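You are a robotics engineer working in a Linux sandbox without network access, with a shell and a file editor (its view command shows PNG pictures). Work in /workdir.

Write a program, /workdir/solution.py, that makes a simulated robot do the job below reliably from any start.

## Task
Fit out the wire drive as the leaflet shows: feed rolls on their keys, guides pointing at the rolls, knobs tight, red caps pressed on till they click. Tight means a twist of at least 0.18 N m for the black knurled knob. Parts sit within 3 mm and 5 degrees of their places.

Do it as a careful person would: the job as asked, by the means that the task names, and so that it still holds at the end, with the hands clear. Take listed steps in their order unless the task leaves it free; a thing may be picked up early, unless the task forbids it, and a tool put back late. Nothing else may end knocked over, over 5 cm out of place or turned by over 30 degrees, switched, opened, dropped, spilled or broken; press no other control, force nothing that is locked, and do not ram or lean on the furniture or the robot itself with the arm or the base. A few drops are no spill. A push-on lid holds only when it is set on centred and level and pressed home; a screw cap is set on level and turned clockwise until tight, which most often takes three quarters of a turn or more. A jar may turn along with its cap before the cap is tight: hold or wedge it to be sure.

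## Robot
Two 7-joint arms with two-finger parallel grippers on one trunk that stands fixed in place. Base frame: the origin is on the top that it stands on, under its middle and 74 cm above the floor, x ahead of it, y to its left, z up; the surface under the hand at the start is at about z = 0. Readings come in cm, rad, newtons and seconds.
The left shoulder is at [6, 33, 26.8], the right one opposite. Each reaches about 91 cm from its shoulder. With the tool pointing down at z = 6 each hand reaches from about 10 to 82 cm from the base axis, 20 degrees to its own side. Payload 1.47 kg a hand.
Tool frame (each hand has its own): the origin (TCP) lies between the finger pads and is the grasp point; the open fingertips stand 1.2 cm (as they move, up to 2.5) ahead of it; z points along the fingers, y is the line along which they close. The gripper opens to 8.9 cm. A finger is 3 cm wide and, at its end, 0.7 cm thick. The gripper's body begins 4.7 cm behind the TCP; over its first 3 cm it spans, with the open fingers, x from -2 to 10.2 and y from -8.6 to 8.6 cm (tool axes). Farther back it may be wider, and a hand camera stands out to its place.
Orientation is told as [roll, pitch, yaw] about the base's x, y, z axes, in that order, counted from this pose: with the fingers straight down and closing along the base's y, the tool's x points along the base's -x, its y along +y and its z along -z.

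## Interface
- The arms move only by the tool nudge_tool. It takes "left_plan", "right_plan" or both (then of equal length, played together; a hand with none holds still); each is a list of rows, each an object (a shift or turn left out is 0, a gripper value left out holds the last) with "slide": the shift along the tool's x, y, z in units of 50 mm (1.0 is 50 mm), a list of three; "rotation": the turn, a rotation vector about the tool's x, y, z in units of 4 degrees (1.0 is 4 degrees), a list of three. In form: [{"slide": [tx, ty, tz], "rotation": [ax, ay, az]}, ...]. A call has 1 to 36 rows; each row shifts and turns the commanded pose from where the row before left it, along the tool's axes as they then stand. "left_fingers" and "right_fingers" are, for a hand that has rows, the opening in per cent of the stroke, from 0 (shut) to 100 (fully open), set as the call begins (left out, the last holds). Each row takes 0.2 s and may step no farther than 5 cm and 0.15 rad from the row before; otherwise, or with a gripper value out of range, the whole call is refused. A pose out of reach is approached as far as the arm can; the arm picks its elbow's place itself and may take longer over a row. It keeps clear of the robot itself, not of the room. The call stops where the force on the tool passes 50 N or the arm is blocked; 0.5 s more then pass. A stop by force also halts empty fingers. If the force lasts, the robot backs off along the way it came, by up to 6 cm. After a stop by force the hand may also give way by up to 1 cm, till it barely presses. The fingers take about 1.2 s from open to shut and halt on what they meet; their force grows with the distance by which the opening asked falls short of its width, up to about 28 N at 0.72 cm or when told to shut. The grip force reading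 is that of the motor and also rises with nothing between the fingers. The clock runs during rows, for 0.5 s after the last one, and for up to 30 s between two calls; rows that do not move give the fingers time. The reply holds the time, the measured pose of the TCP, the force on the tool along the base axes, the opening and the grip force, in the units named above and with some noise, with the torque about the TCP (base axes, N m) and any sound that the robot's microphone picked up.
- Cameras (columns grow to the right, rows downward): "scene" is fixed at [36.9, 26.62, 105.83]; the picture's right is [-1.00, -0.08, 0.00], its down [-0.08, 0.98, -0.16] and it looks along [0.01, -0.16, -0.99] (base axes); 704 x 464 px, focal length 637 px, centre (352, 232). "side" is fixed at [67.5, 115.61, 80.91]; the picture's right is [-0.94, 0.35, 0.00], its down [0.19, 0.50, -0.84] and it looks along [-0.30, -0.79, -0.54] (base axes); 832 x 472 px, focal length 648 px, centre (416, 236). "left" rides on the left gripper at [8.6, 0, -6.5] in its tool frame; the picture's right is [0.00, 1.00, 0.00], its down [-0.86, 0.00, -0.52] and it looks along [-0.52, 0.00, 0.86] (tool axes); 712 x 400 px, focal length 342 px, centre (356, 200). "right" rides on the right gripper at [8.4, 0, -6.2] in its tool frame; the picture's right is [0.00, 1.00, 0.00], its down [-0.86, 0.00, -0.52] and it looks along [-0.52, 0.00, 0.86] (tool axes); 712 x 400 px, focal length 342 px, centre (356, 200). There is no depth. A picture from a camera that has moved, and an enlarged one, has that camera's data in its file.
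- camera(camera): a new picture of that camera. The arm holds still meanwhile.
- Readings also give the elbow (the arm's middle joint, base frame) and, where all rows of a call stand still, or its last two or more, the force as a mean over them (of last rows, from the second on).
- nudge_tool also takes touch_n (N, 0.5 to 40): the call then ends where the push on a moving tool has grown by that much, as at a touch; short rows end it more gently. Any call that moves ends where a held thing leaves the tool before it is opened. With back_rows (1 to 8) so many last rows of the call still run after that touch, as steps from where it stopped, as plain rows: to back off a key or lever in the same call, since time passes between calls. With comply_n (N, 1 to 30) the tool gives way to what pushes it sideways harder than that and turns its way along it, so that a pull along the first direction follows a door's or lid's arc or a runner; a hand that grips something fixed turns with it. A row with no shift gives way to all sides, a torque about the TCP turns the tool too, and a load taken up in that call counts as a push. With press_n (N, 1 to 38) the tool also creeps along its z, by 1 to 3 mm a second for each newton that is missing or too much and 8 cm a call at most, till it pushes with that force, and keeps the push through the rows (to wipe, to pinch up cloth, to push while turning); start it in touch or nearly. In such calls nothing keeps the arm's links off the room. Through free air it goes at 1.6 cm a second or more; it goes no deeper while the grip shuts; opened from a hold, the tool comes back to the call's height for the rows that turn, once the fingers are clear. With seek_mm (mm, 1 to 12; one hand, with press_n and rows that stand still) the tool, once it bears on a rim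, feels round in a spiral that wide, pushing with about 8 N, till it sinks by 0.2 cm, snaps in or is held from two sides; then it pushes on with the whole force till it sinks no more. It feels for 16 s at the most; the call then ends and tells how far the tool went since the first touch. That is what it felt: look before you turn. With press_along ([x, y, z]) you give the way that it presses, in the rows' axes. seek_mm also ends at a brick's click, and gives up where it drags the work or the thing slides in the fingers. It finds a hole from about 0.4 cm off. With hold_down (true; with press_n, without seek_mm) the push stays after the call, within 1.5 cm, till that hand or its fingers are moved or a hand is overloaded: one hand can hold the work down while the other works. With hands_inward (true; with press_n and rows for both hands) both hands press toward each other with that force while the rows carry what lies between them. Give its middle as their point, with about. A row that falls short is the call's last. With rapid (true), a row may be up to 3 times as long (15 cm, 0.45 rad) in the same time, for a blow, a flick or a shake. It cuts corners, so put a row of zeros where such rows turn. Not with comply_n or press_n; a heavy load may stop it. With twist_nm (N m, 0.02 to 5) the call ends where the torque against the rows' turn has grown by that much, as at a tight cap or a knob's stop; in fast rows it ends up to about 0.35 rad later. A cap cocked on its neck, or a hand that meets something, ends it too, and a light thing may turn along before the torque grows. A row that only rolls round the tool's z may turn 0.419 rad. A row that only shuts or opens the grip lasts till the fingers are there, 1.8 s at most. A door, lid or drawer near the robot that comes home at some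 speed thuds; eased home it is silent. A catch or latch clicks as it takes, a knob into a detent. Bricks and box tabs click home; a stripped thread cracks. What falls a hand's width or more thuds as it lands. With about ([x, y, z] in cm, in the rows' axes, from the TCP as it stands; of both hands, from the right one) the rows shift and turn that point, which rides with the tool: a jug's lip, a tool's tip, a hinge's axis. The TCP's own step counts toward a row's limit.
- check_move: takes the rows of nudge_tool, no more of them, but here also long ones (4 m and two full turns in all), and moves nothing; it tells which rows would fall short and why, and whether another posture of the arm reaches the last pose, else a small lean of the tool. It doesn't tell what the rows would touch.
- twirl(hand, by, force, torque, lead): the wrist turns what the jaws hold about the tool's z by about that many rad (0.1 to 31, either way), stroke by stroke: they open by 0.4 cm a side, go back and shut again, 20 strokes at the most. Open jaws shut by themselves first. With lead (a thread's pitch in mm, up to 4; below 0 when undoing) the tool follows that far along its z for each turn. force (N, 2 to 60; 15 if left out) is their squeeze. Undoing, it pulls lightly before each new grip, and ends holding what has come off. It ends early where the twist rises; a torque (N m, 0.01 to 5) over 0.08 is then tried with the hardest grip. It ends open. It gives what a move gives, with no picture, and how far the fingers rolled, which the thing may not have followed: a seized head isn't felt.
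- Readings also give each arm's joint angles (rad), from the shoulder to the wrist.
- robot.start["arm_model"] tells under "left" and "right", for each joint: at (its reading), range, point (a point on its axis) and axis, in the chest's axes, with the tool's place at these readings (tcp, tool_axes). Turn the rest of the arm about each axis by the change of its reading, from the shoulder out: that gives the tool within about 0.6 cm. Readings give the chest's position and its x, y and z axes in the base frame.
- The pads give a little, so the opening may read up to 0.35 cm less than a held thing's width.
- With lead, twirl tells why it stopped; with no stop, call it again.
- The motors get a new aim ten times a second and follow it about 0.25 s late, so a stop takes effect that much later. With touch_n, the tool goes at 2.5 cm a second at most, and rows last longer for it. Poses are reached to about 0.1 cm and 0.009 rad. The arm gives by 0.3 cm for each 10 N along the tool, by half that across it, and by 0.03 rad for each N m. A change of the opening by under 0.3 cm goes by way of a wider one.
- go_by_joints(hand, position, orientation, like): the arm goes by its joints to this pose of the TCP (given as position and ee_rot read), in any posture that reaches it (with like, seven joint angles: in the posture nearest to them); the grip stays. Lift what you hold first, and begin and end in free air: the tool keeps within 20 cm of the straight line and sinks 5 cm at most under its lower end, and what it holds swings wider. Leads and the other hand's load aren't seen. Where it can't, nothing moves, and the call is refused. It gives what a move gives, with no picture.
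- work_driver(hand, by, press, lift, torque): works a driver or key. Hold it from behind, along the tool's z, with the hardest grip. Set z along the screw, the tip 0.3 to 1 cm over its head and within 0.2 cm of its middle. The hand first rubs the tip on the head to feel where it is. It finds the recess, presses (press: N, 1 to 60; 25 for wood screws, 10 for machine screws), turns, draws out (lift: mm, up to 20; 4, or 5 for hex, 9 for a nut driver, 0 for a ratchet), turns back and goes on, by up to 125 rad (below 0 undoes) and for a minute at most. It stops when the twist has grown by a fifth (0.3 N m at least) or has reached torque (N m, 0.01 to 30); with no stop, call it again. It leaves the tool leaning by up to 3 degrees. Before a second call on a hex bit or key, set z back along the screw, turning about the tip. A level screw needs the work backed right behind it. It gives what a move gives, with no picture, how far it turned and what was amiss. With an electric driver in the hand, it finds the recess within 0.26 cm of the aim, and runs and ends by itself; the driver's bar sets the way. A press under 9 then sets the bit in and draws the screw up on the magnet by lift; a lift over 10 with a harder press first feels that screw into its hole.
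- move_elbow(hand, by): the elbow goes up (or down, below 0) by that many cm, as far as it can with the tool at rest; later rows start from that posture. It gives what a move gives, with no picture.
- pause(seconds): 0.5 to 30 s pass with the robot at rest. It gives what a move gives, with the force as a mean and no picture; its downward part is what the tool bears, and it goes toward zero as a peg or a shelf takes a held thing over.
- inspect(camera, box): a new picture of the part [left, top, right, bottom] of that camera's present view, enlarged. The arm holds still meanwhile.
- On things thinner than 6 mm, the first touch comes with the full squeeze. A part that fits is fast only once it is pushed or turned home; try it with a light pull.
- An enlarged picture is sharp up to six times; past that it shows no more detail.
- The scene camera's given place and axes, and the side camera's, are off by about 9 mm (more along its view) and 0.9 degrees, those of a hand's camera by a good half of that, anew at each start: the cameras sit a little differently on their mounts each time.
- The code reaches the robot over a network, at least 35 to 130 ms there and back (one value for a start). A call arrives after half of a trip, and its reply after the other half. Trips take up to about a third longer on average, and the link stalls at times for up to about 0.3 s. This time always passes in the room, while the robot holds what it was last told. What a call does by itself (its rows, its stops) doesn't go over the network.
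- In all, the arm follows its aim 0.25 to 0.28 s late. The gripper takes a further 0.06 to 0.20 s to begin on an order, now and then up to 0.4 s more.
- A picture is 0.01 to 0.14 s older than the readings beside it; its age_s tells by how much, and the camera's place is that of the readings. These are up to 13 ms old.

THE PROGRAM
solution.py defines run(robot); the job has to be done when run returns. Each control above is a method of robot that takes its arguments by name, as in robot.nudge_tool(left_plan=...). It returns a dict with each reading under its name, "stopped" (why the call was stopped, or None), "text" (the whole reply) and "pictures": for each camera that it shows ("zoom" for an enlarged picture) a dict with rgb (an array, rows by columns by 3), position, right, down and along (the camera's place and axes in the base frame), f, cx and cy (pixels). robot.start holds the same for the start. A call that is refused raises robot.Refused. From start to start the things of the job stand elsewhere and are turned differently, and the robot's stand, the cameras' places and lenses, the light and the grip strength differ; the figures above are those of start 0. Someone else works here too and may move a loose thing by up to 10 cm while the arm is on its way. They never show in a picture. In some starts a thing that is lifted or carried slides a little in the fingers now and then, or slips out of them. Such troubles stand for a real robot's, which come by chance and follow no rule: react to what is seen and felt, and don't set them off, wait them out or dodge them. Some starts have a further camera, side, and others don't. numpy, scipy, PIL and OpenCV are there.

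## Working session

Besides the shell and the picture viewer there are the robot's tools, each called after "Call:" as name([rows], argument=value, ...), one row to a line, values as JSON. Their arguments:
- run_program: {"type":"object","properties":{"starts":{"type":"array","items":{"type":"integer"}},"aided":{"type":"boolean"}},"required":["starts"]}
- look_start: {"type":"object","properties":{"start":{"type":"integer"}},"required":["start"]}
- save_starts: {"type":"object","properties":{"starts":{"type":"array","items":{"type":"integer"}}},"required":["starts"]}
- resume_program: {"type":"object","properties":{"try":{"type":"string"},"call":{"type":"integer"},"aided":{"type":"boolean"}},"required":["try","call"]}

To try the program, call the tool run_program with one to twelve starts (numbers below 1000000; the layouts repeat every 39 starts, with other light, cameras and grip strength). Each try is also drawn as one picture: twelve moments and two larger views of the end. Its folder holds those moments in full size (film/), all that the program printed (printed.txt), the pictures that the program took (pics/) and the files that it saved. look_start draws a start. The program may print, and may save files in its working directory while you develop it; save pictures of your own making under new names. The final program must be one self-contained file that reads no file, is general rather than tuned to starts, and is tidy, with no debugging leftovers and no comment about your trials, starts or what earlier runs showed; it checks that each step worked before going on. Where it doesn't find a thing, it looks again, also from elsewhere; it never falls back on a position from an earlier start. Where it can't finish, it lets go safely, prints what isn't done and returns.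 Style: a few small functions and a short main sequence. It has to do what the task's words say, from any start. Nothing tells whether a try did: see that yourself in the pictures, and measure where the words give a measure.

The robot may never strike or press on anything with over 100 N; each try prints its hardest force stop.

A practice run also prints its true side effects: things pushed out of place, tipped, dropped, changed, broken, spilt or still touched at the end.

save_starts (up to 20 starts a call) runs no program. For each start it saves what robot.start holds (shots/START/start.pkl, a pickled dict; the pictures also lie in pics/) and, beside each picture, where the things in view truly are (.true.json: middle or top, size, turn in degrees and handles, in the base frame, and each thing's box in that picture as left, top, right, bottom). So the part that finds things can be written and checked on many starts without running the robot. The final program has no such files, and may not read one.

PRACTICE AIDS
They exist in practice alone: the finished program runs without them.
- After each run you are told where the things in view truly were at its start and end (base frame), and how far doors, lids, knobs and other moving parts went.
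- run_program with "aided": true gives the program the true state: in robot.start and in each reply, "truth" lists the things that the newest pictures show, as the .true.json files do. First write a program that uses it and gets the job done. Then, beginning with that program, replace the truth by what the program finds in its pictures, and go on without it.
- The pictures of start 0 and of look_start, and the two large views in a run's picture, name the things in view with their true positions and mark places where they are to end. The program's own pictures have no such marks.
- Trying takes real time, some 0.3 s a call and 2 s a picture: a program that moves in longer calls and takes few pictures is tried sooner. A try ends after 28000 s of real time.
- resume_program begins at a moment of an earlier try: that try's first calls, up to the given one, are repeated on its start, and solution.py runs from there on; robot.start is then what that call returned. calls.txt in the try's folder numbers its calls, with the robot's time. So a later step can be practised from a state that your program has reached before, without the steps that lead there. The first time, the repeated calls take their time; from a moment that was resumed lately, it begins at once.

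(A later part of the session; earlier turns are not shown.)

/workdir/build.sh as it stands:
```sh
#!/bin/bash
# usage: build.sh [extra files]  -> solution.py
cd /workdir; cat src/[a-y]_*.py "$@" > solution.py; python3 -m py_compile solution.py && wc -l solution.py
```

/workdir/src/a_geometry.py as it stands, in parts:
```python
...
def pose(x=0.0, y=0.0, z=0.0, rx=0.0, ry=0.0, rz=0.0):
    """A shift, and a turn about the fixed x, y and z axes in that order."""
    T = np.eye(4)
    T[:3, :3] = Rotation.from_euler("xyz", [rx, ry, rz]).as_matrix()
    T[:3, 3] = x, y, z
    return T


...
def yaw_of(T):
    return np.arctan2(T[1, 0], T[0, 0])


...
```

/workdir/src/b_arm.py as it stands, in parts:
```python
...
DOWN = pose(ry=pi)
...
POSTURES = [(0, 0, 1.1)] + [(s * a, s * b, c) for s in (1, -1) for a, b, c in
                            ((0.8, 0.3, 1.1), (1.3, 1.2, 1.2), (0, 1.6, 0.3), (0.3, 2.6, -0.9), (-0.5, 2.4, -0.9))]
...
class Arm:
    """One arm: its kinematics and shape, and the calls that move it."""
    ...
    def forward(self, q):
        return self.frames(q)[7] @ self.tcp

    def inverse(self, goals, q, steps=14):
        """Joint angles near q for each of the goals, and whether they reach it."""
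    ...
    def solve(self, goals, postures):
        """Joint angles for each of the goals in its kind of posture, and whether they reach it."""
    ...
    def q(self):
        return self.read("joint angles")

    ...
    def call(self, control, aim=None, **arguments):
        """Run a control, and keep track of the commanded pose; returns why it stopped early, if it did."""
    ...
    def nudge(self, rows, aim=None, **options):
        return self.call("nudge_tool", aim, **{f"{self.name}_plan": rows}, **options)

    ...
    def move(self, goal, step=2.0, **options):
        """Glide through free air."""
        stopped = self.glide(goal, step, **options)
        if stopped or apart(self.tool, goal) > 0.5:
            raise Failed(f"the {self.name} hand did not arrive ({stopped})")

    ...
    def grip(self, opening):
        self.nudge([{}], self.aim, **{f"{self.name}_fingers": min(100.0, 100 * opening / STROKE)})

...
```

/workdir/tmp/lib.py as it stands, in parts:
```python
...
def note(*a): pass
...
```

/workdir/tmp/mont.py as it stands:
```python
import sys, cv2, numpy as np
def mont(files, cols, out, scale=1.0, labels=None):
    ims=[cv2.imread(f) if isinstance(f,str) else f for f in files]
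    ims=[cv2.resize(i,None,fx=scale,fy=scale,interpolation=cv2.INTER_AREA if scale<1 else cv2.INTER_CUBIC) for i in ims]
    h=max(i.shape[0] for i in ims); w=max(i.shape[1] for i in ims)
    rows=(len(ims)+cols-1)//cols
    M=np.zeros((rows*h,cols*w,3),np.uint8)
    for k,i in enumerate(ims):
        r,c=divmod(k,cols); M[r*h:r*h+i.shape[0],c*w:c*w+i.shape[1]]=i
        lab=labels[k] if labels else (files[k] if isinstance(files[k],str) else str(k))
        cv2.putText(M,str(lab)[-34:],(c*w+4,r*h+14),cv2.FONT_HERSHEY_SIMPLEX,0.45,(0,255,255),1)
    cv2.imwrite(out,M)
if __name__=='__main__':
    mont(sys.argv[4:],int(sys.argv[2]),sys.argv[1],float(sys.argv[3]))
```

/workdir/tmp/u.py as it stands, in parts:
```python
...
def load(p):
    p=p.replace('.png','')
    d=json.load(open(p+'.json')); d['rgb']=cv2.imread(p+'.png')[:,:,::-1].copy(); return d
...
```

```bash
cd /workdir; n=$(grep -n "===== 10" runs/015_start1/trace.txt | cut -d: -f1); sed -n "$n,+75p" runs/015_start1/trace.txt | cut -c1-220 | sed 's/  */ /g'
```

```text
 # ===== 10 cap
 # plan [ 34.002 -38.951 2.86 180. 0. -90. ] [ -3.4 1.9 2.48 0. 0. 150. ]
317 nudge {'right_fingers': 26.97} 879.6 [32.35, -13.19, 18.09] [0.0, 0.002, 2.356] [-0.8, 0.1, -0.3] 2.36 
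318 go_by 881.8 [34.0, -38.99, 18.98] [0.002, -0.002, 1.569] [-0.5, 0.4, 0.1] 2.36 dq 0.01 
319 go_by 883.0 [34.07, -38.99, 8.88] [0.005, -0.001, 1.571] [0.9, 1.0, 0.1] 2.36 dq 0.02 
320 nudge 883.8 [34.05, -38.95, 8.88] [0.004, -0.001, 1.571] [-0.4, 0.6, 0.2] 2.36 
321 camer pic 70
322 inspe pic 71
 # measured 0.986 [ 33.973 -38.969 0. 0. 0. 0. ] was [ 34.002 -38.951 0. 0. 0. 0. ] ['true', [34.0, -38.9, 0.8], 94.0, 0]
323 nudge {'touch_n': 5} 887.0 [33.97, -38.91, 4.2] [0.004, -0.001, 1.571] [0.1, -0.9, 0.6] 2.36 
324 nudge {'touch_n': 4} 888.8 [33.94, -38.99, 2.88] [0.004, -0.001, 1.571] [0.7, -0.1, 0.1] 2.36 
325 nudge {'right_fingers': 0.0} 890.0 [33.94, -38.99, 2.89] [0.004, -0.001, 1.571] [-0.1, 0.3, -0.2] 1.77 
326 nudge {'touch_n': 12} 891.4 [33.88, -38.96, 4.29] [0.004, -0.001, 1.571] [0.2, -0.3, 0.2] 1.77 
327 nudge 892.8 [33.94, -38.87, 8.85] [0.004, -0.001, 1.571] [-0.4, 0.6, -0.7] 1.77 
328 go_by 894.2 [33.91, -38.89, 18.99] [0.004, -0.001, 1.571] [0.5, 0.0, -0.2] 1.77 dq 0.00 
329 go_by 896.1 [31.78, -12.84, 19.21] [0.002, -0.003, -2.877] [0.0, -0.5, 0.7] 1.77 dq 0.03 
330 nudge 897.1 [31.87, -12.88, 17.77] [0.002, -0.002, -2.88] [0.5, -0.7, 0.1] 1.77 
331 inspe pic 72
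 # held 0.985 65 [-0.049 0.014 0.083 -0.058 0.609 0.192] ['true', [31.8, -12.9, 15.6], -160.0, 0] [ 31.847 -12.891 15.63 ]
 # slid 0.042
332 nudge {'touch_n': 6} 898.6 [31.83, -12.91, 16.61] [0.002, -0.004, -2.878] [0.7, 1.5, -0.6] 1.77 
333 nudge {'touch_n': 5} 903.9 [31.86, -12.87, 13.35] [0.002, -0.004, -2.88] [-0.1, 0.2, 0.6] 1.77 stopped in row 24 (right hand): the force on the tool changed by as much as was asked; the commanded pose now lies on the
 # lowered [-0.014 -0.018 0.18 0.229 0.115 -0.074]
334 nudge {'right_fingers': 26.97} 904.9 [31.86, -12.87, 13.35] [0.002, -0.004, -2.88] [0.0, -0.2, 0.5] 2.4 
335 nudge {'touch_n': 12} 907.7 [31.81, -12.92, 17.83] [0.002, -0.002, -2.88] [0.8, 0.1, -0.3] 2.4 
336 nudge 908.7 [31.79, -12.89, 19.32] [0.002, -0.002, -2.88] [0.6, 0.3, -0.1] 2.4 
337 nudge {'right_fingers': 0.0} 910.1 [31.8, -12.88, 19.31] [0.002, -0.004, -2.88] [0.7, 0.6, -0.4] 0.01 
338 go_by 911.3 [31.82, -12.83, 17.18] [0.002, -0.004, -2.88] [0.8, 0.1, -0.9] 0.01 dq 0.04 
339 nudge 912.1 [31.82, -12.82, 17.2] [0.002, -0.004, -2.88] [-0.2, 0.5, 0.5] 0.01 
340 nudge {'touch_n': 3} 915.0 [31.93, -12.91, 14.38] [0.002, -0.004, -2.88] [1.6, -0.6, 0.3] 0.01 stopped in row 11 (right hand): the force on the tool changed by as much as was asked; the commanded pose now lies on the
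341 nudge {'press_n': 20} 917.6 [31.97, -12.83, 14.24] [0.0, -0.002, -2.878] [-6.6, -4.0, 19.9] 0.01 {'heard': 'snap'}
342 nudge {'touch_n': 12} 920.3 [31.91, -12.87, 17.9] [0.002, -0.002, -2.88] [0.3, -0.1, 0.2] 0.01 
 # FAILED the right hand did not arrive (None)
343 go_by 923.5 [30.81, -0.43, 21.92] [0.0, 0.248, -1.494] [0.0, -0.6, -0.6] 0.01 dq 0.02 
344 nudge 924.3 [30.79, -0.44, 21.92] [0.0, 0.248, -1.496] [0.3, -0.2, 0.6] 0.01 
345 camer pic 73
346 go_by 928.5 [28.46, -13.93, 23.54] [-0.051, -0.092, 2.731] [-0.4, 0.3, 0.4] 0.01 dq 0.01 
347 go_by 931.3 [22.2, -25.4, 21.93] [-0.004, 0.246, 0.536] [-0.9, -0.5, 0.5] 0.01 dq 0.02 
348 nudge 932.1 [22.21, -25.38, 21.92] [-0.004, 0.248, 0.538] [0.4, -1.2, 0.7] 0.01 
349 camer pic 74
350 go_by 937.0 [46.41, -14.09, 21.89] [0.0, 0.248, -2.843] [0.9, 0.7, 0.2] 0.01 dq 0.03 
351 nudge 937.8 [46.38, -14.12, 21.89] [0.0, 0.248, -2.845] [-0.6, -0.3, 0.9] 0.01 
352 camer pic 75
353 go_by 942.6 [21.41, -22.12, 21.88] [-0.002, 0.246, -0.36] [1.1, 0.0, -0.3] 0.01 dq 0.03 
354 nudge 943.4 [21.42, -22.12, 21.89] [-0.003, 0.246, -0.361] [-0.2, 0.3, -0.1] 0.01 
355 camer pic 76
356 go_by 946.7 [29.05, -5.81, 24.64] [0.002, 0.138, -0.962] [-0.2, 0.8, 0.6] 0.01 dq 0.01 
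357 go_by 948.5 [25.22, 16.49, 21.89] [-0.005, 0.248, -1.543] [0.2, 0.4, -0.8] 0.01 dq 0.10 
358 nudge 949.3 [25.22, 16.51, 21.9] [0.0, 0.253, -1.543] [0.5, -0.5, -0.1] 0.01 
359 camer pic 77
360 go_by 953.1 [66.09, -22.76, 21.89] [0.002, 0.249, -3.014] [-0.3, -0.6, 1.3] 0.01 dq 0.01 
361 nudge 954.7 [66.08, -22.92, 21.93] [0.002, 0.249, -3.014] [-0.9, -0.2, 0.5] 0.01 
362 camer pic 78
363 go_by 958.2 [31.73, -4.47, 23.69] [-0.136, 0.096, -1.22] [0.2, -0.4, -0.3] 0.01 dq 0.05 
364 go_by 960.4 [1.75, -16.09, 21.54] [-0.002, 0.55, 0.671] [0.1, 0.6, -0.4] 0.01 dq 0.01 
365 nudge 961.2 [1.75, -16.09, 21.53] [-0.003, 0.551, 0.667] [-0.4, -0.3, -0.9] 0.01 
366 camer pic 79
367 go_by 964.4 [21.52, -15.11, 20.73] [-0.295, 0.009, -1.231] [0.2, 0.3, 0.7] 0.01 dq 0.02 
368 go_by 966.6 [37.84, -30.33, 20.98] [0.082, -0.098, -3.072] [0.0, 0.6, 0.2] 0.01 dq 0.01 
369 go_by 968.9 [40.23, -55.28, 21.91] [0.002, 0.246, 1.431] [0.3, -0.1, -0.1] 0.01 dq 0.05 
370 nudge 969.7 [40.23, -55.25, 21.88] [0.002, 0.248, 1.435] [-0.1, -0.3, 0.3] 0.01 
371 camer pic 80
372 go_by 973.7 [43.36, -40.87, 20.2] [-0.152, 0.028, 2.988] [0.1, 0.0, -0.8] 0.01 dq 0.02 
373 go_by 976.3 [44.35, -26.72, 21.5] [-0.003, 0.551, -1.744] [1.2, 0.4, -0.8] 0.01 dq 0.04 
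374 nudge 977.1 [44.35, -26.72, 21.5] [-0.003, 0.551, -1.744] [0.4, -1.3, -0.1] 0.01 
375 camer pic 81
376 go_by 981.9 [37.88, -5.38, 21.84] [0.002, 0.251, -2.754] [-0.1, -0.7, -0.4] 0.01 dq 0.02 
377 nudge 982.7 [37.89, -5.4, 21.85] [0.0, 0.251, -2.754] [0.1, -0.7, -0.3] 0.01 
378 camer pic 82
379 go_by 986.2 [27.25, 21.5, 19.9] [0.002, -0.103, 2.571] [-1.2, 0.1, -1.0] 0.01 dq 0.05 
380 nudge 987.0 [27.24, 21.48, 19.91] [0.002, -0.103, 2.571] [-0.4, -1.0, -0.2] 0.01 
381 camer pic 83
382 go_by 990.2 [22.24, 4.78, 46.65] [0.024, -0.03, 2.567] [-0.8, 0.3, -0.2] 0.01 dq 0.05 
383 go_by 992.0 [10.55, -24.01, 60.1] [0.054, 0.009, 2.504] [-0.5, -0.4, -0.8] 0.01 dq 0.09 
384 go_by 995.2 [12.34, -15.92, 44.31] [-0.094, -0.105, -1.117] [0.3, -0.2, -0.2] 0.01 dq 0.06 
385 go_by 998.5 [1.23, -16.02, 21.85] [0.0, 0.248, 1.768] [0.6, -0.6, -0.7] 0.01 dq 0.03 
```

```bash
cd /workdir; sed -n '511,560p' runs/015_start0/trace.txt | cut -c1-200 | sed 's/  */ /g'; grep -c REFUSED runs/015_*/trace.txt; grep -h "REFUSED" runs/01*/trace.txt | sort | uniq -c; grep -n "^33[6-9] \|^34[0-2] " runs/015_start0/calls.txt | cut -c1-400
```

```text
382 go_by 686.9 [44.1, 44.85, 9.81] [-0.002, -0.002, -0.525] [0.3, -0.1, -0.3] 2.59 dq 0.08 
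383 nudge 687.9 [44.22, 44.97, 8.37] [0.0, -0.003, -0.523] [0.8, -0.8, 0.2] 2.59 
384 inspe pic 89
 # held 0.823 79 [-0.067 0.013 0.046 0.194 0.071 -0.105] ['true', [44.3, 44.9, 5.8], -151.0, 0] [44.326 44.909 5.77 ]
 # slid 0.033
385 nudge {'touch_n': 6} 689.3 [44.2, 44.94, 7.18] [0.002, -0.004, -0.522] [-0.4, -1.5, -0.6] 2.59 
386 nudge {'touch_n': 2} 694.7 [44.19, 44.9, 3.89] [0.0, -0.004, -0.523] [0.3, -0.9, 0.0] 2.59 stopped in row 24 (left hand): the force on the tool changed by as much as was asked; the commanded pose 
 # lowered [ 0.035 -0.051 -0.01 -0.115 -0.198 0.035]
387 nudge {'left_fingers': 35.96} 696.2 [44.19, 44.9, 3.89] [0.0, -0.004, -0.523] [0.6, 0.3, -0.3] 3.25 
388 nudge {'touch_n': 12} 699.0 [44.21, 44.94, 8.43] [0.0, -0.004, -0.523] [0.4, 0.7, 0.1] 3.25 
389 nudge 700.0 [44.27, 44.93, 9.91] [0.002, -0.004, -0.523] [0.2, 0.4, -0.7] 3.25 
 # plan [ 21.289 9.588 3.895 -180. 0. -135. ] [-3.4 -1.9 1.48 0. 0. 15. ]
390 nudge {'left_fingers': 35.96} 701.5 [44.26, 44.94, 9.9] [0.0, -0.004, -0.523] [-1.0, -0.8, -0.6] 3.25 
391 go_by 702.9 [44.32, 44.89, 18.99] [0.002, -0.005, -0.522] [0.0, 0.2, -0.4] 3.25 dq 0.01 
392 go_by 705.7 [37.91, 21.63, 19.73] [-0.005, 0.005, -3.006] [0.4, -0.6, 0.2] 3.25 dq 0.02 
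393 go_by 708.5 [21.26, 9.6, 18.99] [-0.002, -0.004, 0.785] [0.8, 0.0, 0.1] 3.25 dq 0.00 
394 go_by 709.7 [21.28, 9.61, 9.85] [0.002, -0.003, 0.787] [0.2, 0.2, -0.1] 3.25 dq 0.01 
395 nudge 710.5 [21.29, 9.59, 9.88] [0.0, -0.003, 0.787] [0.3, 0.8, 0.3] 3.25 
396 camer pic 90
397 inspe pic 91
 # measured 0.916 [21.307 9.598 0. 0. 0. 0. ] was [21.289 9.588 0. 0. 0. 0. ] ['true', [21.3, 9.6, 1.3], -8.0, 0]
398 nudge {'touch_n': 5} 713.5 [21.35, 9.66, 5.25] [0.0, -0.003, 0.787] [0.1, 0.1, 0.8] 3.25 
399 nudge {'touch_n': 4} 715.3 [21.37, 9.65, 3.83] [0.0, -0.003, 0.787] [-0.3, 0.5, 0.2] 3.25 
400 nudge {'left_fingers': 0.0} 716.4 [21.37, 9.64, 3.85] [0.0, -0.003, 0.787] [-0.2, 0.6, 0.5] 2.57 
401 nudge {'touch_n': 12} 717.8 [21.43, 9.69, 5.19] [0.0, -0.003, 0.787] [0.3, -0.1, -0.5] 2.57 
402 nudge 719.2 [21.4, 9.67, 9.88] [0.0, -0.003, 0.787] [0.2, -0.3, -1.1] 2.57 
403 go_by 720.5 [21.41, 9.63, 19.02] [-0.002, -0.004, 0.787] [0.4, 0.0, -0.1] 2.57 dq 0.00 
404 go_by 725.3 [33.94, 20.43, 19.22] [0.0, 0.0, -1.314] [0.5, -0.7, 0.1] 2.57 dq 0.03 
405 nudge 726.3 [34.01, 20.28, 17.65] [0.0, 0.0, -1.316] [-0.3, 0.3, 0.2] 2.57 
406 inspe pic 92
 # held 0.911 79 [-0.109 0.014 0.11 0.074 0.671 -0.006] ['true', [34.0, 20.3, 15.1], -129.0, 0] [33.991 20.352 15.1 ]
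 # slid 0.036
407 nudge {'touch_n': 6} 727.7 [33.93, 20.25, 16.47] [0.0, 0.0, -1.316] [0.9, 0.1, 0.9] 2.57 
408 nudge {'touch_n': 5} 732.3 [33.95, 20.34, 13.76] [0.0, 0.0, -1.316] [-0.5, 1.0, -0.7] 2.57 stopped in row 20 (left hand): the force on the tool changed by as much as was asked; the commanded pose 
 # lowered [-0.023 -0.02 0.63 0. 0. -0.219]
409 twirl {'by': 31, 'force': 25, 'torque': 0.26, 'lead': 1.0} 799.1 [33.93, 20.37, 13.38] [0.01, -0.005, -0.442] [-0.4, -0.4, -0.3] 3.86 {'fingers rolled': '21.118', 'strokes': '7'}
410 twirl {'by': 31, 'force': 25, 'torque': 0.26, 'lead': 1.0} 862.6 [33.93, 20.38, 13.1] [0.007, 0.0, -0.8] [-0.7, -0.6, 0.2] 3.86 {'fingers rolled': '16.057', 'strokes': '6'}
411 twirl {'by': 31, 'force': 25, 'torque': 0.26, 'lead': 1.0} 885.7 [33.91, 20.39, 13.12] [-0.007, 0.002, 2.585] [0.0, -1.3, -0.3] 3.87 the twist at the wrist rose to the torque asked for {'fingers r
 # twirled [ -0.018 0.056 -0.01 -0.365 -0.203 -136.707]
412 nudge {'left_fingers': 35.96} 887.2 [33.91, 20.39, 13.11] [-0.007, 0.002, 2.585] [-0.1, 0.6, 0.4] 3.23 
413 nudge {'touch_n': 12} 889.8 [33.83, 20.33, 17.63] [-0.008, 0.002, 2.585] [0.1, -0.5, 0.2] 3.23 
414 nudge 890.8 [33.86, 20.47, 19.12] [-0.007, 0.002, 2.585] [-1.0, -0.8, 0.0] 3.23 
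415 inspe pic 93
 # seated 0.842 76 [-0.009 -0.018 -0.031 0. 0. 0. ] ['true', [33.9, 20.4, 10.6], -145.0, 0] [33.937 20.382 10.58 ]
 # ===== 8 knob
 # plan [ 44.268 44.886 3.895 180. 0. 15. ] [ 3.4 -1.9 1.48 0. 0. 105. ]
416 nudge {'left_fingers': 35.96} 892.6 [33.85, 20.47, 19.11] [-0.007, 0.002, 2.585] [-0.3, 0.0, 1.4] 3.23 
417 go_by 895.2 [44.28, 44.84, 9.91] [0.002, 0.0, -2.884] [-0.4, 0.1, 0.6] 3.23 dq 0.03 
418 nudge 896.7 [44.26, 44.92, 9.94] [0.002, 0.0, -2.882] [-0.5, -0.4, 0.7] 3.23 
419 camer pic 94
runs/015_start0/trace.txt:12
runs/015_start1/trace.txt:8
runs/015_start3/trace.txt:1
     21     # REFUSED go_by_joints it found no way there; nothing moved
336:336 557.5 s nudge_tool
337:337 559.3 s go_by_joints
338:338 562.6 s nudge_tool
339:339 565.8 s nudge_tool
340:340 568.6 s nudge_tool
341:341 571.4 s nudge_tool
342:342 575.0 s nudge_tool
```

```bash
cd /workdir; grep -B2 -A3 "REFUSED" runs/015_start1/trace.txt runs/015_start3/trace.txt runs/014*/trace.txt -h | cut -c1-170 | sed 's/  */ /g' | head -70
```

```text
73 go_by 131.7 [20.27, -24.2, 19.06] [-0.002, -0.002, -0.544] [-0.4, 0.2, -1.6] 3.67 dq 0.07 
74 go_by 133.4 [38.85, -17.97, 23.72] [-0.08, -0.74, 0.574] [-0.1, 0.2, 0.2] 3.67 dq 0.03 
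 # REFUSED go_by_joints it found no way there; nothing moved
 # gliding instead [ 1.084 -0.612 -0.299 2.685 1.372 -0.069 0.416] [ 42.496 -7.538 31.582 -121.223 18.578 -51.937]
75 nudge {'touch_n': 15} 136.0 [41.33, -15.52, 26.19] [-0.396, -0.803, 1.058] [-1.3, 0.2, -0.7] 3.67 
76 nudge {'touch_n': 15} 138.3 [42.74, -12.97, 28.56] [-0.71, -0.738, 1.543] [-0.4, 0.4, -1.1] 3.67 
77 nudge {'touch_n': 15} 140.5 [43.17, -10.2, 30.34] [-0.925, -0.559, 1.934] [-0.2, 1.0, -1.0] 3.67 
78 nudge {'touch_n': 15} 142.5 [42.48, -7.53, 31.59] [-1.028, -0.325, 2.236] [0.0, -0.3, -1.2] 3.67 
 # REFUSED go_by_joints it found no way there; nothing moved
 # gliding instead [ 0.865 -0.59 -0.15 2.71 0.686 0.452 -0.255] [ 34.928 -3.175 26.853 -145.686 -27.005 16.073]
79 nudge {'touch_n': 15} 144.8 [42.24, -5.26, 34.27] [-1.129, -0.061, 2.494] [0.1, -0.6, -0.8] 3.67 
80 nudge {'touch_n': 15} 146.8 [40.42, -3.18, 34.35] [-1.093, 0.202, 2.739] [-0.6, 0.1, -0.5] 3.67 
81 nudge {'touch_n': 15} 149.2 [37.73, -2.1, 31.65] [-0.9, 0.407, 3.049] [0.5, 0.3, -1.1] 3.67 
82 nudge {'touch_n': 15} 152.3 [34.85, -3.2, 26.83] [-0.605, 0.471, -2.866] [-0.8, 0.2, -0.6] 3.67 
 # REFUSED go_by_joints it found no way there; nothing moved
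 # gliding instead [ 1.745 -0.89 -0.651 2.472 1.333 -0.27 -1.503] [ 41.228 -1.138 45.647 -121.965 -70.889 3.078]
83 nudge {'touch_n': 15} 155.8 [38.83, -2.52, 31.77] [-0.738, 0.689, -2.983] [0.5, -0.6, -0.2] 3.67 
84 nudge {'touch_n': 15} 159.0 [41.43, -2.18, 37.17] [-0.887, 0.888, -3.091] [0.2, -0.3, 0.3] 3.67 
85 nudge {'touch_n': 15} 161.8 [42.1, -1.88, 42.06] [-0.99, 1.07, 3.14] [-0.2, -0.6, -0.8] 3.67 
86 nudge {'touch_n': 15} 164.1 [41.29, -1.2, 45.68] [-1.014, 1.239, -3.094] [-0.1, -0.1, -0.5] 3.67 
 # REFUSED go_by_joints it found no way there; nothing moved
 # gliding instead [ 1.196 -0.728 -0.325 2.604 0.667 0.351 -1.214] [ 33.158 1.723 39.27 162.05 -58.07 97.507]
87 nudge {'touch_n': 15} 167.0 [39.83, -1.04, 50.54] [-1.182, 1.433, 3.082] [-0.1, -0.1, -1.3] 3.67 
88 nudge {'touch_n': 15} 169.1 [37.08, 0.26, 51.23] [0.358, 1.476, -1.567] [-0.3, 0.4, -1.4] 3.67 
89 nudge {'touch_n': 15} 171.9 [34.67, 1.93, 47.14] [0.524, 1.278, -1.307] [1.1, -0.4, -0.5] 3.67 
90 nudge {'touch_n': 15} 175.9 [33.22, 1.68, 39.28] [0.307, 1.016, -1.449] [0.4, -0.2, -1.3] 3.67 
 # REFUSED go_by_joints it found no way there; nothing moved
 # gliding instead [ 1.786 -0.908 -0.523 2.384 1.322 -0.238 -2.171] [ 36.415 1.369 54.789 91.955 -64.56 157.034]
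91 nudge {'touch_n': 15} 179.2 [36.28, 1.46, 44.11] [0.601, 1.149, -1.291] [-0.9, 0.5, -0.6] 3.67 
92 nudge {'touch_n': 15} 182.0 [37.93, 1.07, 48.78] [1.002, 1.222, -0.957] [-1.0, 0.2, -0.3] 3.67 
93 nudge {'touch_n': 15} 184.4 [37.68, 0.84, 52.62] [1.384, 1.199, -0.59] [-0.1, 0.4, -1.5] 3.67 
94 nudge {'touch_n': 15} 186.2 [36.45, 1.26, 54.77] [1.531, 1.131, -0.405] [-0.3, -0.6, -0.4] 3.67 
 # REFUSED go_by_joints it found no way there; nothing moved
 # gliding instead [ 1.216 -0.738 -0.261 2.56 0.661 0.367 -1.549] [ 30.498 3.78 42.455 134.106 -46.972 133.614]
95 nudge {'touch_n': 15} 188.5 [34.8, 1.27, 57.9] [1.684, 1.04, -0.229] [-0.4, -0.4, -1.1] 3.67 
96 nudge {'touch_n': 15} 190.5 [32.29, 2.75, 56.78] [1.558, 0.962, -0.269] [0.2, -0.1, -1.0] 3.67 
97 nudge {'touch_n': 15} 193.7 [30.82, 4.18, 51.33] [1.232, 0.904, -0.473] [-0.1, -0.3, -0.8] 3.67 
98 nudge {'touch_n': 15} 198.0 [30.49, 3.85, 42.51] [0.801, 0.822, -0.808] [-0.1, 0.0, -0.7] 3.67 
 # REFUSED go_by_joints it found no way there; nothing moved
 # gliding instead [ 1.959 -0.98 -0.476 2.359 1.204 -0.377 -2.351] [ 32.548 1.907 60.513 80.629 -49.033 168.591]
99 nudge {'touch_n': 15} 201.7 [33.58, 3.28, 48.27] [1.098, 0.927, -0.703] [0.0, -0.3, -1.0] 3.67 
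100 nudge {'touch_n': 15} 204.8 [34.77, 2.34, 53.72] [1.41, 0.96, -0.501] [-0.4, -0.2, -1.0] 3.67 
101 nudge {'touch_n': 15} 207.3 [34.29, 1.7, 58.09] [1.642, 0.927, -0.311] [0.6, 0.0, -0.9] 3.67 
102 nudge {'touch_n': 15} 209.3 [32.65, 1.86, 60.47] [1.728, 0.857, -0.206] [0.2, 0.2, -1.0] 3.67 
 # REFUSED go_by_joints it found no way there; nothing moved
 # gliding instead [ 1.302 -0.774 -0.238 2.547 0.602 0.298 -1.638] [ 27.659 5.404 46.051 122.106 -39.687 147.965]
103 nudge {'touch_n': 15} 212.6 [30.14, 0.48, 65.66] [1.918, 0.751, -0.045] [-0.2, -0.2, -0.2] 3.67 
104 nudge {'touch_n': 15} 215.0 [26.67, 2.07, 65.11] [1.819, 0.665, -0.033] [0.4, 0.1, -1.3] 3.67 
--
 # plan [ 8.315 -10.025 2.76 180. 0. -75.58 ] [ 0. 1.9 1.48 0. 0. 180. ]
278 nudge {'right_fingers': 26.97} 760.9 [33.9, -20.44, 19.18] [-0.01, -0.003, 2.952] [1.2, 0.2, -0.2] 2.46 
 # REFUSED go_by_joints it found no way there; nothing moved
 # gliding instead [ 0.548 -1.12 1.095 2.956 1.025 1.211 2.044] [ 8.315 -10.025 8.76 180. 0. -75.58 ]
279 nudge {'touch_n': 15} 766.0 [26.3, -13.2, 18.21] [-0.03, -0.041, 2.709] [0.7, 0.7, 0.1] 2.46 
280 nudge {'touch_n': 15} 770.4 [18.74, -9.52, 15.92] [-0.01, -0.047, 2.445] [-0.2, 0.1, 0.5] 2.46 
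```

```bash
cd /workdir; grep -l "arm_model" tmp/*.py; ls tmp/ex*.py; cat tmp/lib.py | head -50; sed -n 1,5p runs/015_start0/calls.txt; ls runs/015_start0
```

```text
tmp/kin.py
tmp/ex3.py
tmp/ex4.py
tmp/ex5.py
tmp/ex6.py
import sys,glob,os,time,json,pickle
sys.path.insert(0,'/workdir/tmp')
import u
from mont import mont
exec(compile(''.join(open(f).read() for f in sorted(glob.glob('/workdir/src/[a-y]_*.py'))),'solution','exec'))
def note(*a): pass
def true_near(*a): pass
np.set_printoptions(precision=3,suppress=True,linewidth=170)
def rgb_of(view): return np.clip(np.exp(view.shade)-8,0,255).astype(np.uint8)[:,:,::-1].copy()
def draw(view,items,half=None,size=380,blockers=()):
    if half: view=view.patch(apply(items[0][1],items[0][0].spots.mean(0)),half,size/2/half)
    im=rgb_of(view)
    for shape,T in items:
        e,_=shape.seen(T,view.eye,blockers)
        for p in view.project(apply(T,shape.points[e])): cv2.circle(im,tuple(np.round(p*8).astype(int).tolist()),9,(255,0,255),-1,cv2.LINE_AA,3)
    return im
def six(T): return np.r_[T[:3,3],np.degrees(Rotation.from_matrix(T[:3,:3]).as_euler('xyz'))]
def runlog(run):
    L=pickle.load(open(f'/workdir/runs/{run}/log.pkl','rb'))
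    fs=[f for f in sorted(glob.glob(f'/workdir/runs/{run}/pics/*.png'),key=lambda f:int(os.path.basename(f).split('_')[0])) if not os.path.basename(f).startswith('000_')]
    for l,f in zip(L,fs[len(fs)-len(L):] if len(fs)>len(L) else fs): l['file']=f
    return L
def viewof(l): return View(np.log(np.float32(cv2.imread(l['file'])[:,:,::-1])+8),l['T'],l['f'],l['centre'])
class Fake:
    def __init__(s,n): s.start=pickle.load(open(f'/workdir/shots/{n%39}/start.pkl','rb'))
1 0.1 s camera
2 2.5 s inspect
3 6.3 s go_by_joints
4 8.4 s go_by_joints
5 9.8 s go_by_joints
calls.txt
film
film.png
log.pkl
pics
printed.txt
solution.py
trace.txt
```

```bash
cd /workdir; grep -n "arm_model" tmp/ex*.py; sed -n 336,338p runs/015_start0/calls.txt; cat > tmp/ex7.py <<'E'

def run(robot):
    import pickle
    st=pickle.load(open('/workdir/shots/0/start.pkl','rb')) if False else None
    if 'arm_model' not in robot.start: robot.start['arm_model']=MODEL
    h=Arm(robot,'left'); q0=h.q; print('q0',q0.round(2))
    def go(q,like=True,txt=''):
        T=h.forward(q); o=Rotation.from_matrix((T@DOWN)[:3,:3]).as_euler('xyz')
        try:
            h.call('go_by_joints',T,hand='left',position=T[:3,3].tolist(),orientation=o.tolist(),**({'like':q.tolist()} if like else {}))
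            print(txt,'ok tilt %.0f'%np.degrees(np.arccos(-T[2,2])),'dq %.2f'%np.abs(h.q-q).max(),'t',h.reply['time']); return True
        except Failed as f: print(txt,'REFUSED tilt %.0f'%np.degrees(np.arccos(-T[2,2])),str(f)[25:]); return False
    q2=np.array([0.265,-0.513,0.324,2.666,-0.862,0.427,-0.616]); d=q2-q0
    for k in (1,0.6,0.3,0.1,1.3,1.6,2):
        if go(q0+k*d,txt=f'k={k}'): go(q0,txt='  back')
    h.move(pose(z=10)@h.tool); q0=h.q; print(q0.round(2))
    base=pose(40,30,30)@DOWN@pose(rz=pi)
    qb=h.solve(base[None],[POSTURES[0]])[0][0]
    if go(qb,txt='base'):
        for tilt in (40,50,60,80,100):
            T=base@pose(ry=np.radians(tilt)); q,r=h.inverse(T[None],qb,40)
            if r[0] and go(q[0],txt=f'plain {tilt}'): go(qb,txt='  back')
            T=base@pose(rx=np.radians(tilt)); q,r=h.inverse(T[None],qb,40)
            if r[0] and go(q[0],txt=f'plain x {tilt}'): go(qb,txt='  back')
E
python3 - <<'E'
import pickle,json
st=pickle.load(open('/workdir/shots/0/start.pkl','rb'))
open('/workdir/tmp/model0.py','w').write('\nMODEL='+repr(json.loads(json.dumps(st['arm_model'],default=lambda a:a.tolist())))+'\ndef note(*a): pass\n')
E
./build.sh tmp/model0.py tmp/ex7.py
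```

```text
336 557.5 s nudge_tool
337 559.3 s go_by_joints
338 562.6 s nudge_tool
1531 solution.py
```

Call:
resume_program(try="015_start0", call=337, aided=true)

```text
start 0: the program ran to its end; ended at 565 s after 11 calls; force stops 0; side effects: drive knob is still touched; picture: runs/016_start0/film.png
truly, at the start (base frame, cm): silver feed roll middle [33.3, 35.2, 0.6], turned 143.0 degrees; black pressure roll middle [46.7, 25.5, 0.6], turned -168.0 degrees; silver feed roll middle [42.2, 35.3, 0.6], turned 86.0 degrees; black pressure roll middle [58.0, 29.3, 0.6], turned -54.0 degrees; yellow bridge middle [26.6, 26.4, 0.5], turned -156.0 degrees; green inlet guide middle [30.9, -0.9, 1.8], turned 163.0 degrees; white double guide middle [33.8, -8.0, 1.8], turned -144.0 degrees; brass outlet guide middle [10.3, 2.4, 1.8], turned 40.0 degrees; black knurled knob middle [13.3, 15.2, 1.3], turned -151.0 degrees; red axle cap middle [13.2, -0.7, 0.8], turned -137.0 degrees; black knurled knob middle [21.3, 9.6, 1.3], turned -8.0 degrees; red axle cap middle [16.7, -17.8, 0.8], turned -129.0 degrees; leaflet middle [60.4, 3.7, 13.3], turned -135.0 degrees
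truly, at the end (base frame, cm): silver feed roll middle [29.1, 15.6, 8.7], turned -165.0 degrees; black pressure roll middle [31.8, 12.9, 8.7], turned 89.0 degrees; silver feed roll middle [33.9, 20.4, 8.7], turned 133.0 degrees; black pressure roll middle [36.6, 17.7, 8.7], turned -61.0 degrees; yellow bridge middle [26.6, 26.4, 0.5], turned -156.0 degrees; green inlet guide middle [38.1, 21.8, 8.6], turned -135.0 degrees; white double guide middle [32.8, 16.6, 8.6], turned -135.0 degrees; brass outlet guide middle [12.3, 4.4, 1.2], turned 38.0 degrees; black knurled knob middle [32.1, -1.8, 28.0], turned -117.0 degrees; red axle cap middle [13.2, -0.7, 0.8], turned -137.0 degrees; black knurled knob middle [21.3, 9.6, 1.3], turned -8.0 degrees; red axle cap middle [16.7, -17.8, 0.8], turned -129.0 degrees; leaflet middle [60.4, 3.7, 13.3], turned -135.0 degrees
q0 [ 0.11 -0.49  0.64  2.69 -1.72 -0.18 -0.35]
k=1 REFUSED tilt 47  it found no way there; nothing moved
k=0.6 REFUSED tilt 54  it found no way there; nothing moved
k=0.3 ok tilt 53 dq 0.03 t 560.1
  back ok tilt 46 dq 0.05 t 561.1
k=0.1 ok tilt 49 dq 0.03 t 562.0
  back ok tilt 46 dq 0.06 t 562.8
k=1.3 REFUSED tilt 37  it found no way there; nothing moved
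k=1.6 REFUSED tilt 23  it found no way there; nothing moved
k=2 REFUSED tilt 0  it found no way there; nothing moved
[-0.36 -0.83  0.83  2.38 -2.04 -0.75  0.09]
solution.py:1519: RuntimeWarning: invalid value encountered in arccos
  except Failed as f: print(txt,'REFUSED tilt %.0f'%np.degrees(np.arccos(-T[2,2])),str(f)[25:]); return False
base REFUSED tilt nan  it found no way there; nothing moved
```

```bash
cd /workdir; cat > tmp/ex7.py <<'E'

def run(robot):
    if 'arm_model' not in robot.start: robot.start['arm_model']=MODEL
    h=Arm(robot,'left'); q0=h.q; print('q0',q0.round(2))
    def go(q,like=True,txt=''):
        T=h.forward(q); o=Rotation.from_matrix((T@DOWN)[:3,:3]).as_euler('xyz'); t='tilt %.0f'%np.degrees(np.arccos(np.clip(-T[2,2],-1,1)))
        try:
            h.call('go_by_joints',T,hand='left',position=T[:3,3].tolist(),orientation=o.tolist(),**({'like':q.tolist()} if like else {}))
            print(txt,'ok',t,'dq %.2f'%np.abs(h.q-q).max(),q[4:6].round(2)); return True
        except Failed as f: print(txt,'REFUSED',t,q[4:6].round(2)); return False
    T=h.tool; base=pose(42,45,26)@DOWN@pose(rz=yaw_of(T@DOWN)*-1)
    h.move(pose(z=6)@h.tool)
    for a in np.linspace(0,1,2)[1:]: h.move(base)
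    qb=h.q; print(qb.round(2),h.opening)
    for ax in ('rx','ry'):
      for tilt in (45,60,-60,85):
        q=qb
        for a in np.linspace(0,1,8):
            q,r=h.inverse((base@pose(**{ax:np.radians(tilt)*a}))[None],q,30); q=q[0]
        if r[0] and go(q,txt=f'{ax} {tilt}'): go(qb,txt='  back')
    for j in (4,5):
      for d in (0.5,1.0,-0.5,-1.0):
        q=qb.copy(); q[j]+=d
        if go(q,txt=f'joint {j+1} {d}'): go(qb,txt='  back')
E
./build.sh tmp/model0.py tmp/ex7.py
```

```text
1531 solution.py
```

Call:
resume_program(try="015_start0", call=337)

```text
start 0: the program ran to its end; ended at 598 s after 20 calls; force stops 0; side effects: drive knob is still touched; picture: runs/017_start0/film.png
truly, at the start (base frame, cm): silver feed roll middle [33.3, 35.2, 0.6], turned 143.0 degrees; black pressure roll middle [46.7, 25.5, 0.6], turned -168.0 degrees; silver feed roll middle [42.2, 35.3, 0.6], turned 86.0 degrees; black pressure roll middle [58.0, 29.3, 0.6], turned -54.0 degrees; yellow bridge middle [26.6, 26.4, 0.5], turned -156.0 degrees; green inlet guide middle [30.9, -0.9, 1.8], turned 163.0 degrees; white double guide middle [33.8, -8.0, 1.8], turned -144.0 degrees; brass outlet guide middle [10.3, 2.4, 1.8], turned 40.0 degrees; black knurled knob middle [13.3, 15.2, 1.3], turned -151.0 degrees; red axle cap middle [13.2, -0.7, 0.8], turned -137.0 degrees; black knurled knob middle [21.3, 9.6, 1.3], turned -8.0 degrees; red axle cap middle [16.7, -17.8, 0.8], turned -129.0 degrees; leaflet middle [60.4, 3.7, 13.3], turned -135.0 degrees
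truly, at the end (base frame, cm): silver feed roll middle [29.1, 15.6, 8.7], turned -165.0 degrees; black pressure roll middle [31.8, 12.9, 8.7], turned 89.0 degrees; silver feed roll middle [33.9, 20.4, 8.7], turned 133.0 degrees; black pressure roll middle [36.6, 17.7, 8.7], turned -61.0 degrees; yellow bridge middle [26.6, 26.4, 0.5], turned -156.0 degrees; green inlet guide middle [38.1, 21.8, 8.6], turned -135.0 degrees; white double guide middle [32.8, 16.6, 8.6], turned -135.0 degrees; brass outlet guide middle [12.3, 4.4, 1.2], turned 38.0 degrees; black knurled knob middle [42.1, 45.1, 23.5], turned -101.0 degrees; red axle cap middle [13.2, -0.7, 0.8], turned -137.0 degrees; black knurled knob middle [21.3, 9.6, 1.3], turned -8.0 degrees; red axle cap middle [16.7, -17.8, 0.8], turned -129.0 degrees
q0 [ 0.11 -0.49  0.64  2.69 -1.72 -0.18 -0.35]
[-2.43 -0.56  1.66  1.76 -2.57 -1.36 -0.54] 2.55
rx -60 ok tilt 60 dq 0.03 [-2.93 -1.29]
  back ok tilt 0 dq 0.04 [-2.57 -1.36]
ry -60 ok tilt 60 dq 0.01 [-2.13  0.08]
  back ok tilt 0 dq 0.03 [-2.57 -1.36]
joint 5 0.5 ok tilt 28 dq 0.02 [-2.07 -1.36]
  back ok tilt 0 dq 0.03 [-2.57 -1.36]
joint 5 1.0 ok tilt 56 dq 0.00 [-1.57 -1.36]
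  back ok tilt 0 dq 0.03 [-2.57 -1.36]
joint 5 -0.5 ok tilt 28 dq 0.18 [-3.07 -1.36]
  back ok tilt 0 dq 0.03 [-2.57 -1.36]
joint 5 -1.0 ok tilt 56 dq 0.62 [-3.57 -1.36]
  back ok tilt 0 dq 0.03 [-2.57 -1.36]
joint 6 0.5 ok tilt 29 dq 0.06 [-2.57 -0.86]
  back ok tilt 0 dq 0.04 [-2.57 -1.36]
joint 6 1.0 ok tilt 57 dq 0.07 [-2.57 -0.36]
  back ok tilt 0 dq 0.03 [-2.57 -1.36]
joint 6 -0.5 REFUSED tilt 29 [-2.57 -1.86]
joint 6 -1.0 REFUSED tilt 57 [-2.57 -2.36]
```

```bash
cd /workdir; cat > tmp/ex7.py <<'E'

def run(robot):
    if 'arm_model' not in robot.start: robot.start['arm_model']=MODEL
    h=Arm(robot,'left'); q0=h.q; print('q0',q0.round(2))
    def go(q,like=True,txt=''):
        T=h.forward(q); o=Rotation.from_matrix((T@DOWN)[:3,:3]).as_euler('xyz'); t='tilt %.0f'%np.degrees(np.arccos(np.clip(-T[2,2],-1,1)))
        try:
            h.call('go_by_joints',T,hand='left',position=T[:3,3].tolist(),orientation=o.tolist(),**({'like':q.tolist()} if like else {}))
            print(txt,'ok',t,'dq %.2f'%np.abs(h.q-q).max(),q[4:6].round(2),T[:3,3].round()); return True
        except Failed as f: print(txt,'REFUSED',t,q[4:6].round(2),T[:3,3].round()); return False
    q2=np.array([0.265,-0.513,0.324,2.666,-0.862,0.427,-0.616]); d=q2-q0
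    for k in (0.3,0.45,0.6,0.8,1,1.3,1.6,2): go(q0+k*d,txt=f'k={k}')
    go(q0)
    s=np.array([-1.5,0,0,0,0,0,0])
    go(q0+s/2); go(q0+s)
    for k in (1,2): go(q0+s+k*d,txt=f'turned k={k}')
    go(q0+s); h.grip(6); h.nudge([{}]*5)
    for k in (1,2): go(q0+s+k*d,txt=f'empty k={k}')
    go(q0+s); go(q0+s/2); go(q0)
    for k in (1,2): go(q0+k*d,txt=f'empty here k={k}')
E
./build.sh tmp/model0.py tmp/ex7.py
```

```text
1527 solution.py
```

Call:
resume_program(try="015_start0", call=337)

```text
start 0: the program ran to its end; ended at 588 s after 23 calls; force stops 0; side effects: drive knob on the floor; picture: runs/018_start0/film.png
truly, at the start (base frame, cm): silver feed roll middle [33.3, 35.2, 0.6], turned 143.0 degrees; black pressure roll middle [46.7, 25.5, 0.6], turned -168.0 degrees; silver feed roll middle [42.2, 35.3, 0.6], turned 86.0 degrees; black pressure roll middle [58.0, 29.3, 0.6], turned -54.0 degrees; yellow bridge middle [26.6, 26.4, 0.5], turned -156.0 degrees; green inlet guide middle [30.9, -0.9, 1.8], turned 163.0 degrees; white double guide middle [33.8, -8.0, 1.8], turned -144.0 degrees; brass outlet guide middle [10.3, 2.4, 1.8], turned 40.0 degrees; black knurled knob middle [13.3, 15.2, 1.3], turned -151.0 degrees; red axle cap middle [13.2, -0.7, 0.8], turned -137.0 degrees; black knurled knob middle [21.3, 9.6, 1.3], turned -8.0 degrees; red axle cap middle [16.7, -17.8, 0.8], turned -129.0 degrees; leaflet middle [60.4, 3.7, 13.3], turned -135.0 degrees
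truly, at the end (base frame, cm): silver feed roll middle [29.1, 15.6, 8.7], turned -165.0 degrees; black pressure roll middle [31.8, 12.9, 8.7], turned 89.0 degrees; silver feed roll middle [33.9, 20.4, 8.7], turned 133.0 degrees; black pressure roll middle [36.6, 17.7, 8.7], turned -61.0 degrees; yellow bridge middle [26.6, 26.4, 0.5], turned -156.0 degrees; green inlet guide middle [38.1, 21.8, 8.6], turned -135.0 degrees; white double guide middle [32.8, 16.6, 8.6], turned -135.0 degrees; brass outlet guide middle [12.3, 4.4, 1.2], turned 38.0 degrees; black knurled knob middle [12.7, 74.8, -72.7], turned -107.0 degrees; red axle cap middle [13.2, -0.7, 0.8], turned -137.0 degrees; black knurled knob middle [21.3, 9.6, 1.3], turned -8.0 degrees; red axle cap middle [16.7, -17.8, 0.8], turned -129.0 degrees; leaflet middle [60.4, 3.7, 13.3], turned -135.0 degrees
q0 [ 0.11 -0.49  0.64  2.69 -1.72 -0.18 -0.35]
k=0.3 ok tilt 53 dq 0.01 [-1.47  0.  ] [37.  1. 23.]
k=0.45 ok tilt 54 dq 0.01 [-1.34  0.09] [39.  3. 25.]
k=0.6 ok tilt 54 dq 0.00 [-1.21  0.18] [41.  5. 26.]
k=0.8 ok tilt 51 dq 0.01 [-1.03  0.31] [43.  9. 26.]
k=1 ok tilt 47 dq 0.02 [-0.86  0.43] [44. 13. 26.]
k=1.3 ok tilt 37 dq 0.00 [-0.6   0.61] [43. 17. 24.]
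k=1.6 ok tilt 23 dq 0.02 [-0.34  0.79] [40. 20. 22.]
k=2 ok tilt 0 dq 0.01 [0.   1.03] [34. 20. 19.]
 REFUSED tilt 46 [-1.72 -0.18] [30. -1. 20.]
 REFUSED tilt 46 [-1.72 -0.18] [47. 25. 20.]
 REFUSED tilt 46 [-1.72 -0.18] [41. 55. 20.]
turned k=1 ok tilt 47 dq 0.03 [-0.86  0.43] [29. 70. 26.]
turned k=2 ok tilt 0 dq 0.02 [0.   1.03] [21. 60. 19.]
 REFUSED tilt 46 [-1.72 -0.18] [41. 55. 20.]
empty k=1 ok tilt 47 dq 0.03 [-0.86  0.43] [29. 70. 26.]
empty k=2 ok tilt 0 dq 0.03 [0.   1.03] [21. 60. 19.]
 ok tilt 46 dq 0.05 [-1.72 -0.18] [41. 55. 20.]
 ok tilt 46 dq 0.03 [-1.72 -0.18] [47. 25. 20.]
 ok tilt 46 dq 0.03 [-1.72 -0.18] [30. -1. 20.]
empty here k=1 ok tilt 47 dq 0.02 [-0.86  0.43] [44. 13. 26.]
empty here k=2 ok tilt 0 dq 0.01 [0.   1.03] [34. 20. 19.]
```

```bash
cd /workdir; n=$(grep -n "===== 10" runs/015_start3/trace.txt | cut -d: -f1); sed -n "$n,+32p" runs/015_start3/trace.txt | tail -17 | cut -c1-160 | sed 's/  */ /g'; grep -n -i -B3 -A6 "snap" runs/013_start0/trace.txt | cut -c1-170 | sed 's/  */ /g' | head -40
```

```text
315 nudge 823.9 [31.76, -12.89, 17.72] [0.002, 0.0, -2.883] [0.8, -1.0, 0.0] 1.77 
316 inspe pic 88
 # held 0.938 65 [-0.087 0.02 0.086 -0.086 1.032 0.147] ['true', [31.8, -12.9, 15.7], 20.0, 0] [ 31.831 -12.876 15.63 ]
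 # slid 0.029
317 nudge {'touch_n': 6} 825.3 [31.7, -12.97, 16.46] [0.002, -0.002, -2.883] [-0.3, 0.4, -0.7] 1.77 
318 nudge {'touch_n': 5} 830.6 [31.73, -12.88, 13.3] [0.002, -0.002, -2.883] [-0.3, 0.6, 0.6] 1.77 stopped in row 23 (right hand): the force on the tool changed
 # lowered [-0.021 0.005 0.18 -0.14 0.081 -0.227]
319 nudge {'right_fingers': 26.97} 831.5 [31.72, -12.9, 13.28] [0.002, -0.002, -2.883] [-0.2, -0.6, 0.5] 2.4 {'heard': 'snap'}
320 nudge {'touch_n': 12} 834.1 [31.71, -12.93, 17.7] [0.002, 0.0, -2.883] [-0.1, -0.6, 0.2] 2.4 
321 nudge 835.1 [31.76, -12.91, 19.28] [0.002, -0.002, -2.883] [-0.1, 0.3, 0.3] 2.4 
322 nudge {'right_fingers': 0.0} 836.5 [31.75, -12.9, 19.28] [0.002, -0.002, -2.883] [-0.7, -0.4, 0.2] 0.0 
323 go_by 837.9 [31.8, -12.89, 17.17] [0.002, -0.004, -2.618] [-0.3, 0.3, -0.2] 0.0 dq 0.01 
324 nudge 838.6 [31.81, -12.89, 17.2] [0.002, -0.002, -2.62] [0.3, -0.1, 0.1] 0.0 
325 nudge {'touch_n': 3} 841.5 [31.84, -12.92, 14.38] [0.002, -0.002, -2.62] [0.9, -0.6, 0.8] 0.0 stopped in row 11 (right hand): the force on the tool changed 
326 nudge {'touch_n': 12} 844.3 [31.85, -12.89, 18.88] [0.002, -0.002, -2.62] [0.0, -0.2, -0.6] 0.0 
327 nudge 845.3 [31.79, -12.86, 20.29] [0.002, -0.002, -2.62] [0.6, -0.5, 0.8] 0.0 
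328 inspe pic 89
381- # held 0.955 66 [-0.09 -0.025 0.144 -0.462 0.534 -0.039] true [[36.6, 17.6, 14.5], -75.0, 0] exp [36.631 17.627 14.56 ]
382-272 nudge_tool {'touch_n': 5} 717.8 [36.6, 17.69, 13.38] [0.0, 0.0, 1.828] [0.2, 0.5, 1.6] [0.0, -0.04, -0.01] 1.8 stopped in row 24 (left hand): the force on the too
383- # down [ 0.003 -0.025 0.22 0. 0. -0.153]
384:273 nudge_tool {'press_n': 25, 'seek_mm': 3} 722.7 [36.64, 17.63, 12.83] [0.004, -0.005, 1.831] [0.0, -0.8, 0.4] [0.03, -0.03, -0.02] 1.75 stopped in row 10 (left han
385: ['the left tool went since the first touch: [-0.01, -0.01, -0.53]', 'heard: snap', 'stopped in row 10 (left hand): it sank and bears again, or is held from two 
386- # pressed [ 0.057 -0.013 -0.33 -0.229 0.286 0.019]
387-274 inspect {'camera': 'left', 'box': [214, 194, 500, 355]} pic 66
388- # held 0.870 69 [ 0.082 0.022 0.01 0.199 -5.922 0.011] true [[36.6, 17.7, 11.1], -75.0, 0] exp [36.63 17.635 10.7 ]
389-275 nudge_tool {'left_fingers': 26.96629213483146} 724.0 [36.65, 17.63, 12.83] [0.004, -0.005, 1.831] [-0.3, 0.5, -0.7] [0.02, 0.01, 0.0] 2.4 None {}
390-276 nudge_tool {} 726.2 [36.61, 17.65, 17.35] [0.004, -0.005, 1.831] [-0.3, 0.5, 1.1] [-0.04, 0.0, 0.02] 2.4 None {}
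391-277 inspect {'camera': 'left', 'box': [224, 140, 485, 286]} pic 67
--
417- # pressed [-0.044 0.058 -0.169 0.933 0.217 -0.128]
418-294 inspect {'camera': 'left', 'box': [210, 180, 503, 344]} pic 72
419- # held 0.909 66 [ 0.633 -0.007 -0.368 -0.226 -15.012 0.007] true [[31.8, 12.9, 11.1], 180.0, 0] exp [31.848 12.852 10.861]
420:295 nudge_tool {'left_fingers': 26.96629213483146} 754.2 [31.81, 12.94, 13.09] [0.005, -0.234, 2.089] [-0.2, 0.1, -0.3] [0.0, -0.01, 0.03] 2.41 None {'heard': 'snap'}
421-296 nudge_tool {} 756.4 [31.84, 12.89, 17.57] [0.005, -0.234, 2.089] [-0.1, 0.3, 0.4] [-0.01, -0.02, 0.0] 2.41 None {}
422-297 inspect {'camera': 'left', 'box': [219, 108, 491, 261]} pic 73
423- # seated 1.000 56 [ 0.021 -0.03 -0.047 0. 0. -0. ] [[31.8, 12.9, 11.1], 179.0, 0] [31.806 12.898 11.03 ]
424-298 go_by_joints {'hand': 'left'} 759.6 [38.48, 36.04, 22.27] [-0.016, -0.18, 2.95] [-0.4, -0.2, -0.3] [-0.03, 0.0, -0.01] 2.41 None {}
425-299 go_by_joints {'hand': 'left'} 761.4 [26.87, 56.85, 27.08] [-0.022, -0.121, -2.478] [-0.8, 0.1, -0.3] [-0.01, 0.04, 0.05] 2.41 None {}
426-300 go_by_joints {'hand': 'left'} 763.7 [5.06, 63.2, 31.65] [-0.017, -0.056, -1.634] [0.5, -0.2, -0.1] [-0.02, -0.05, 0.02] 2.41 None {}
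```

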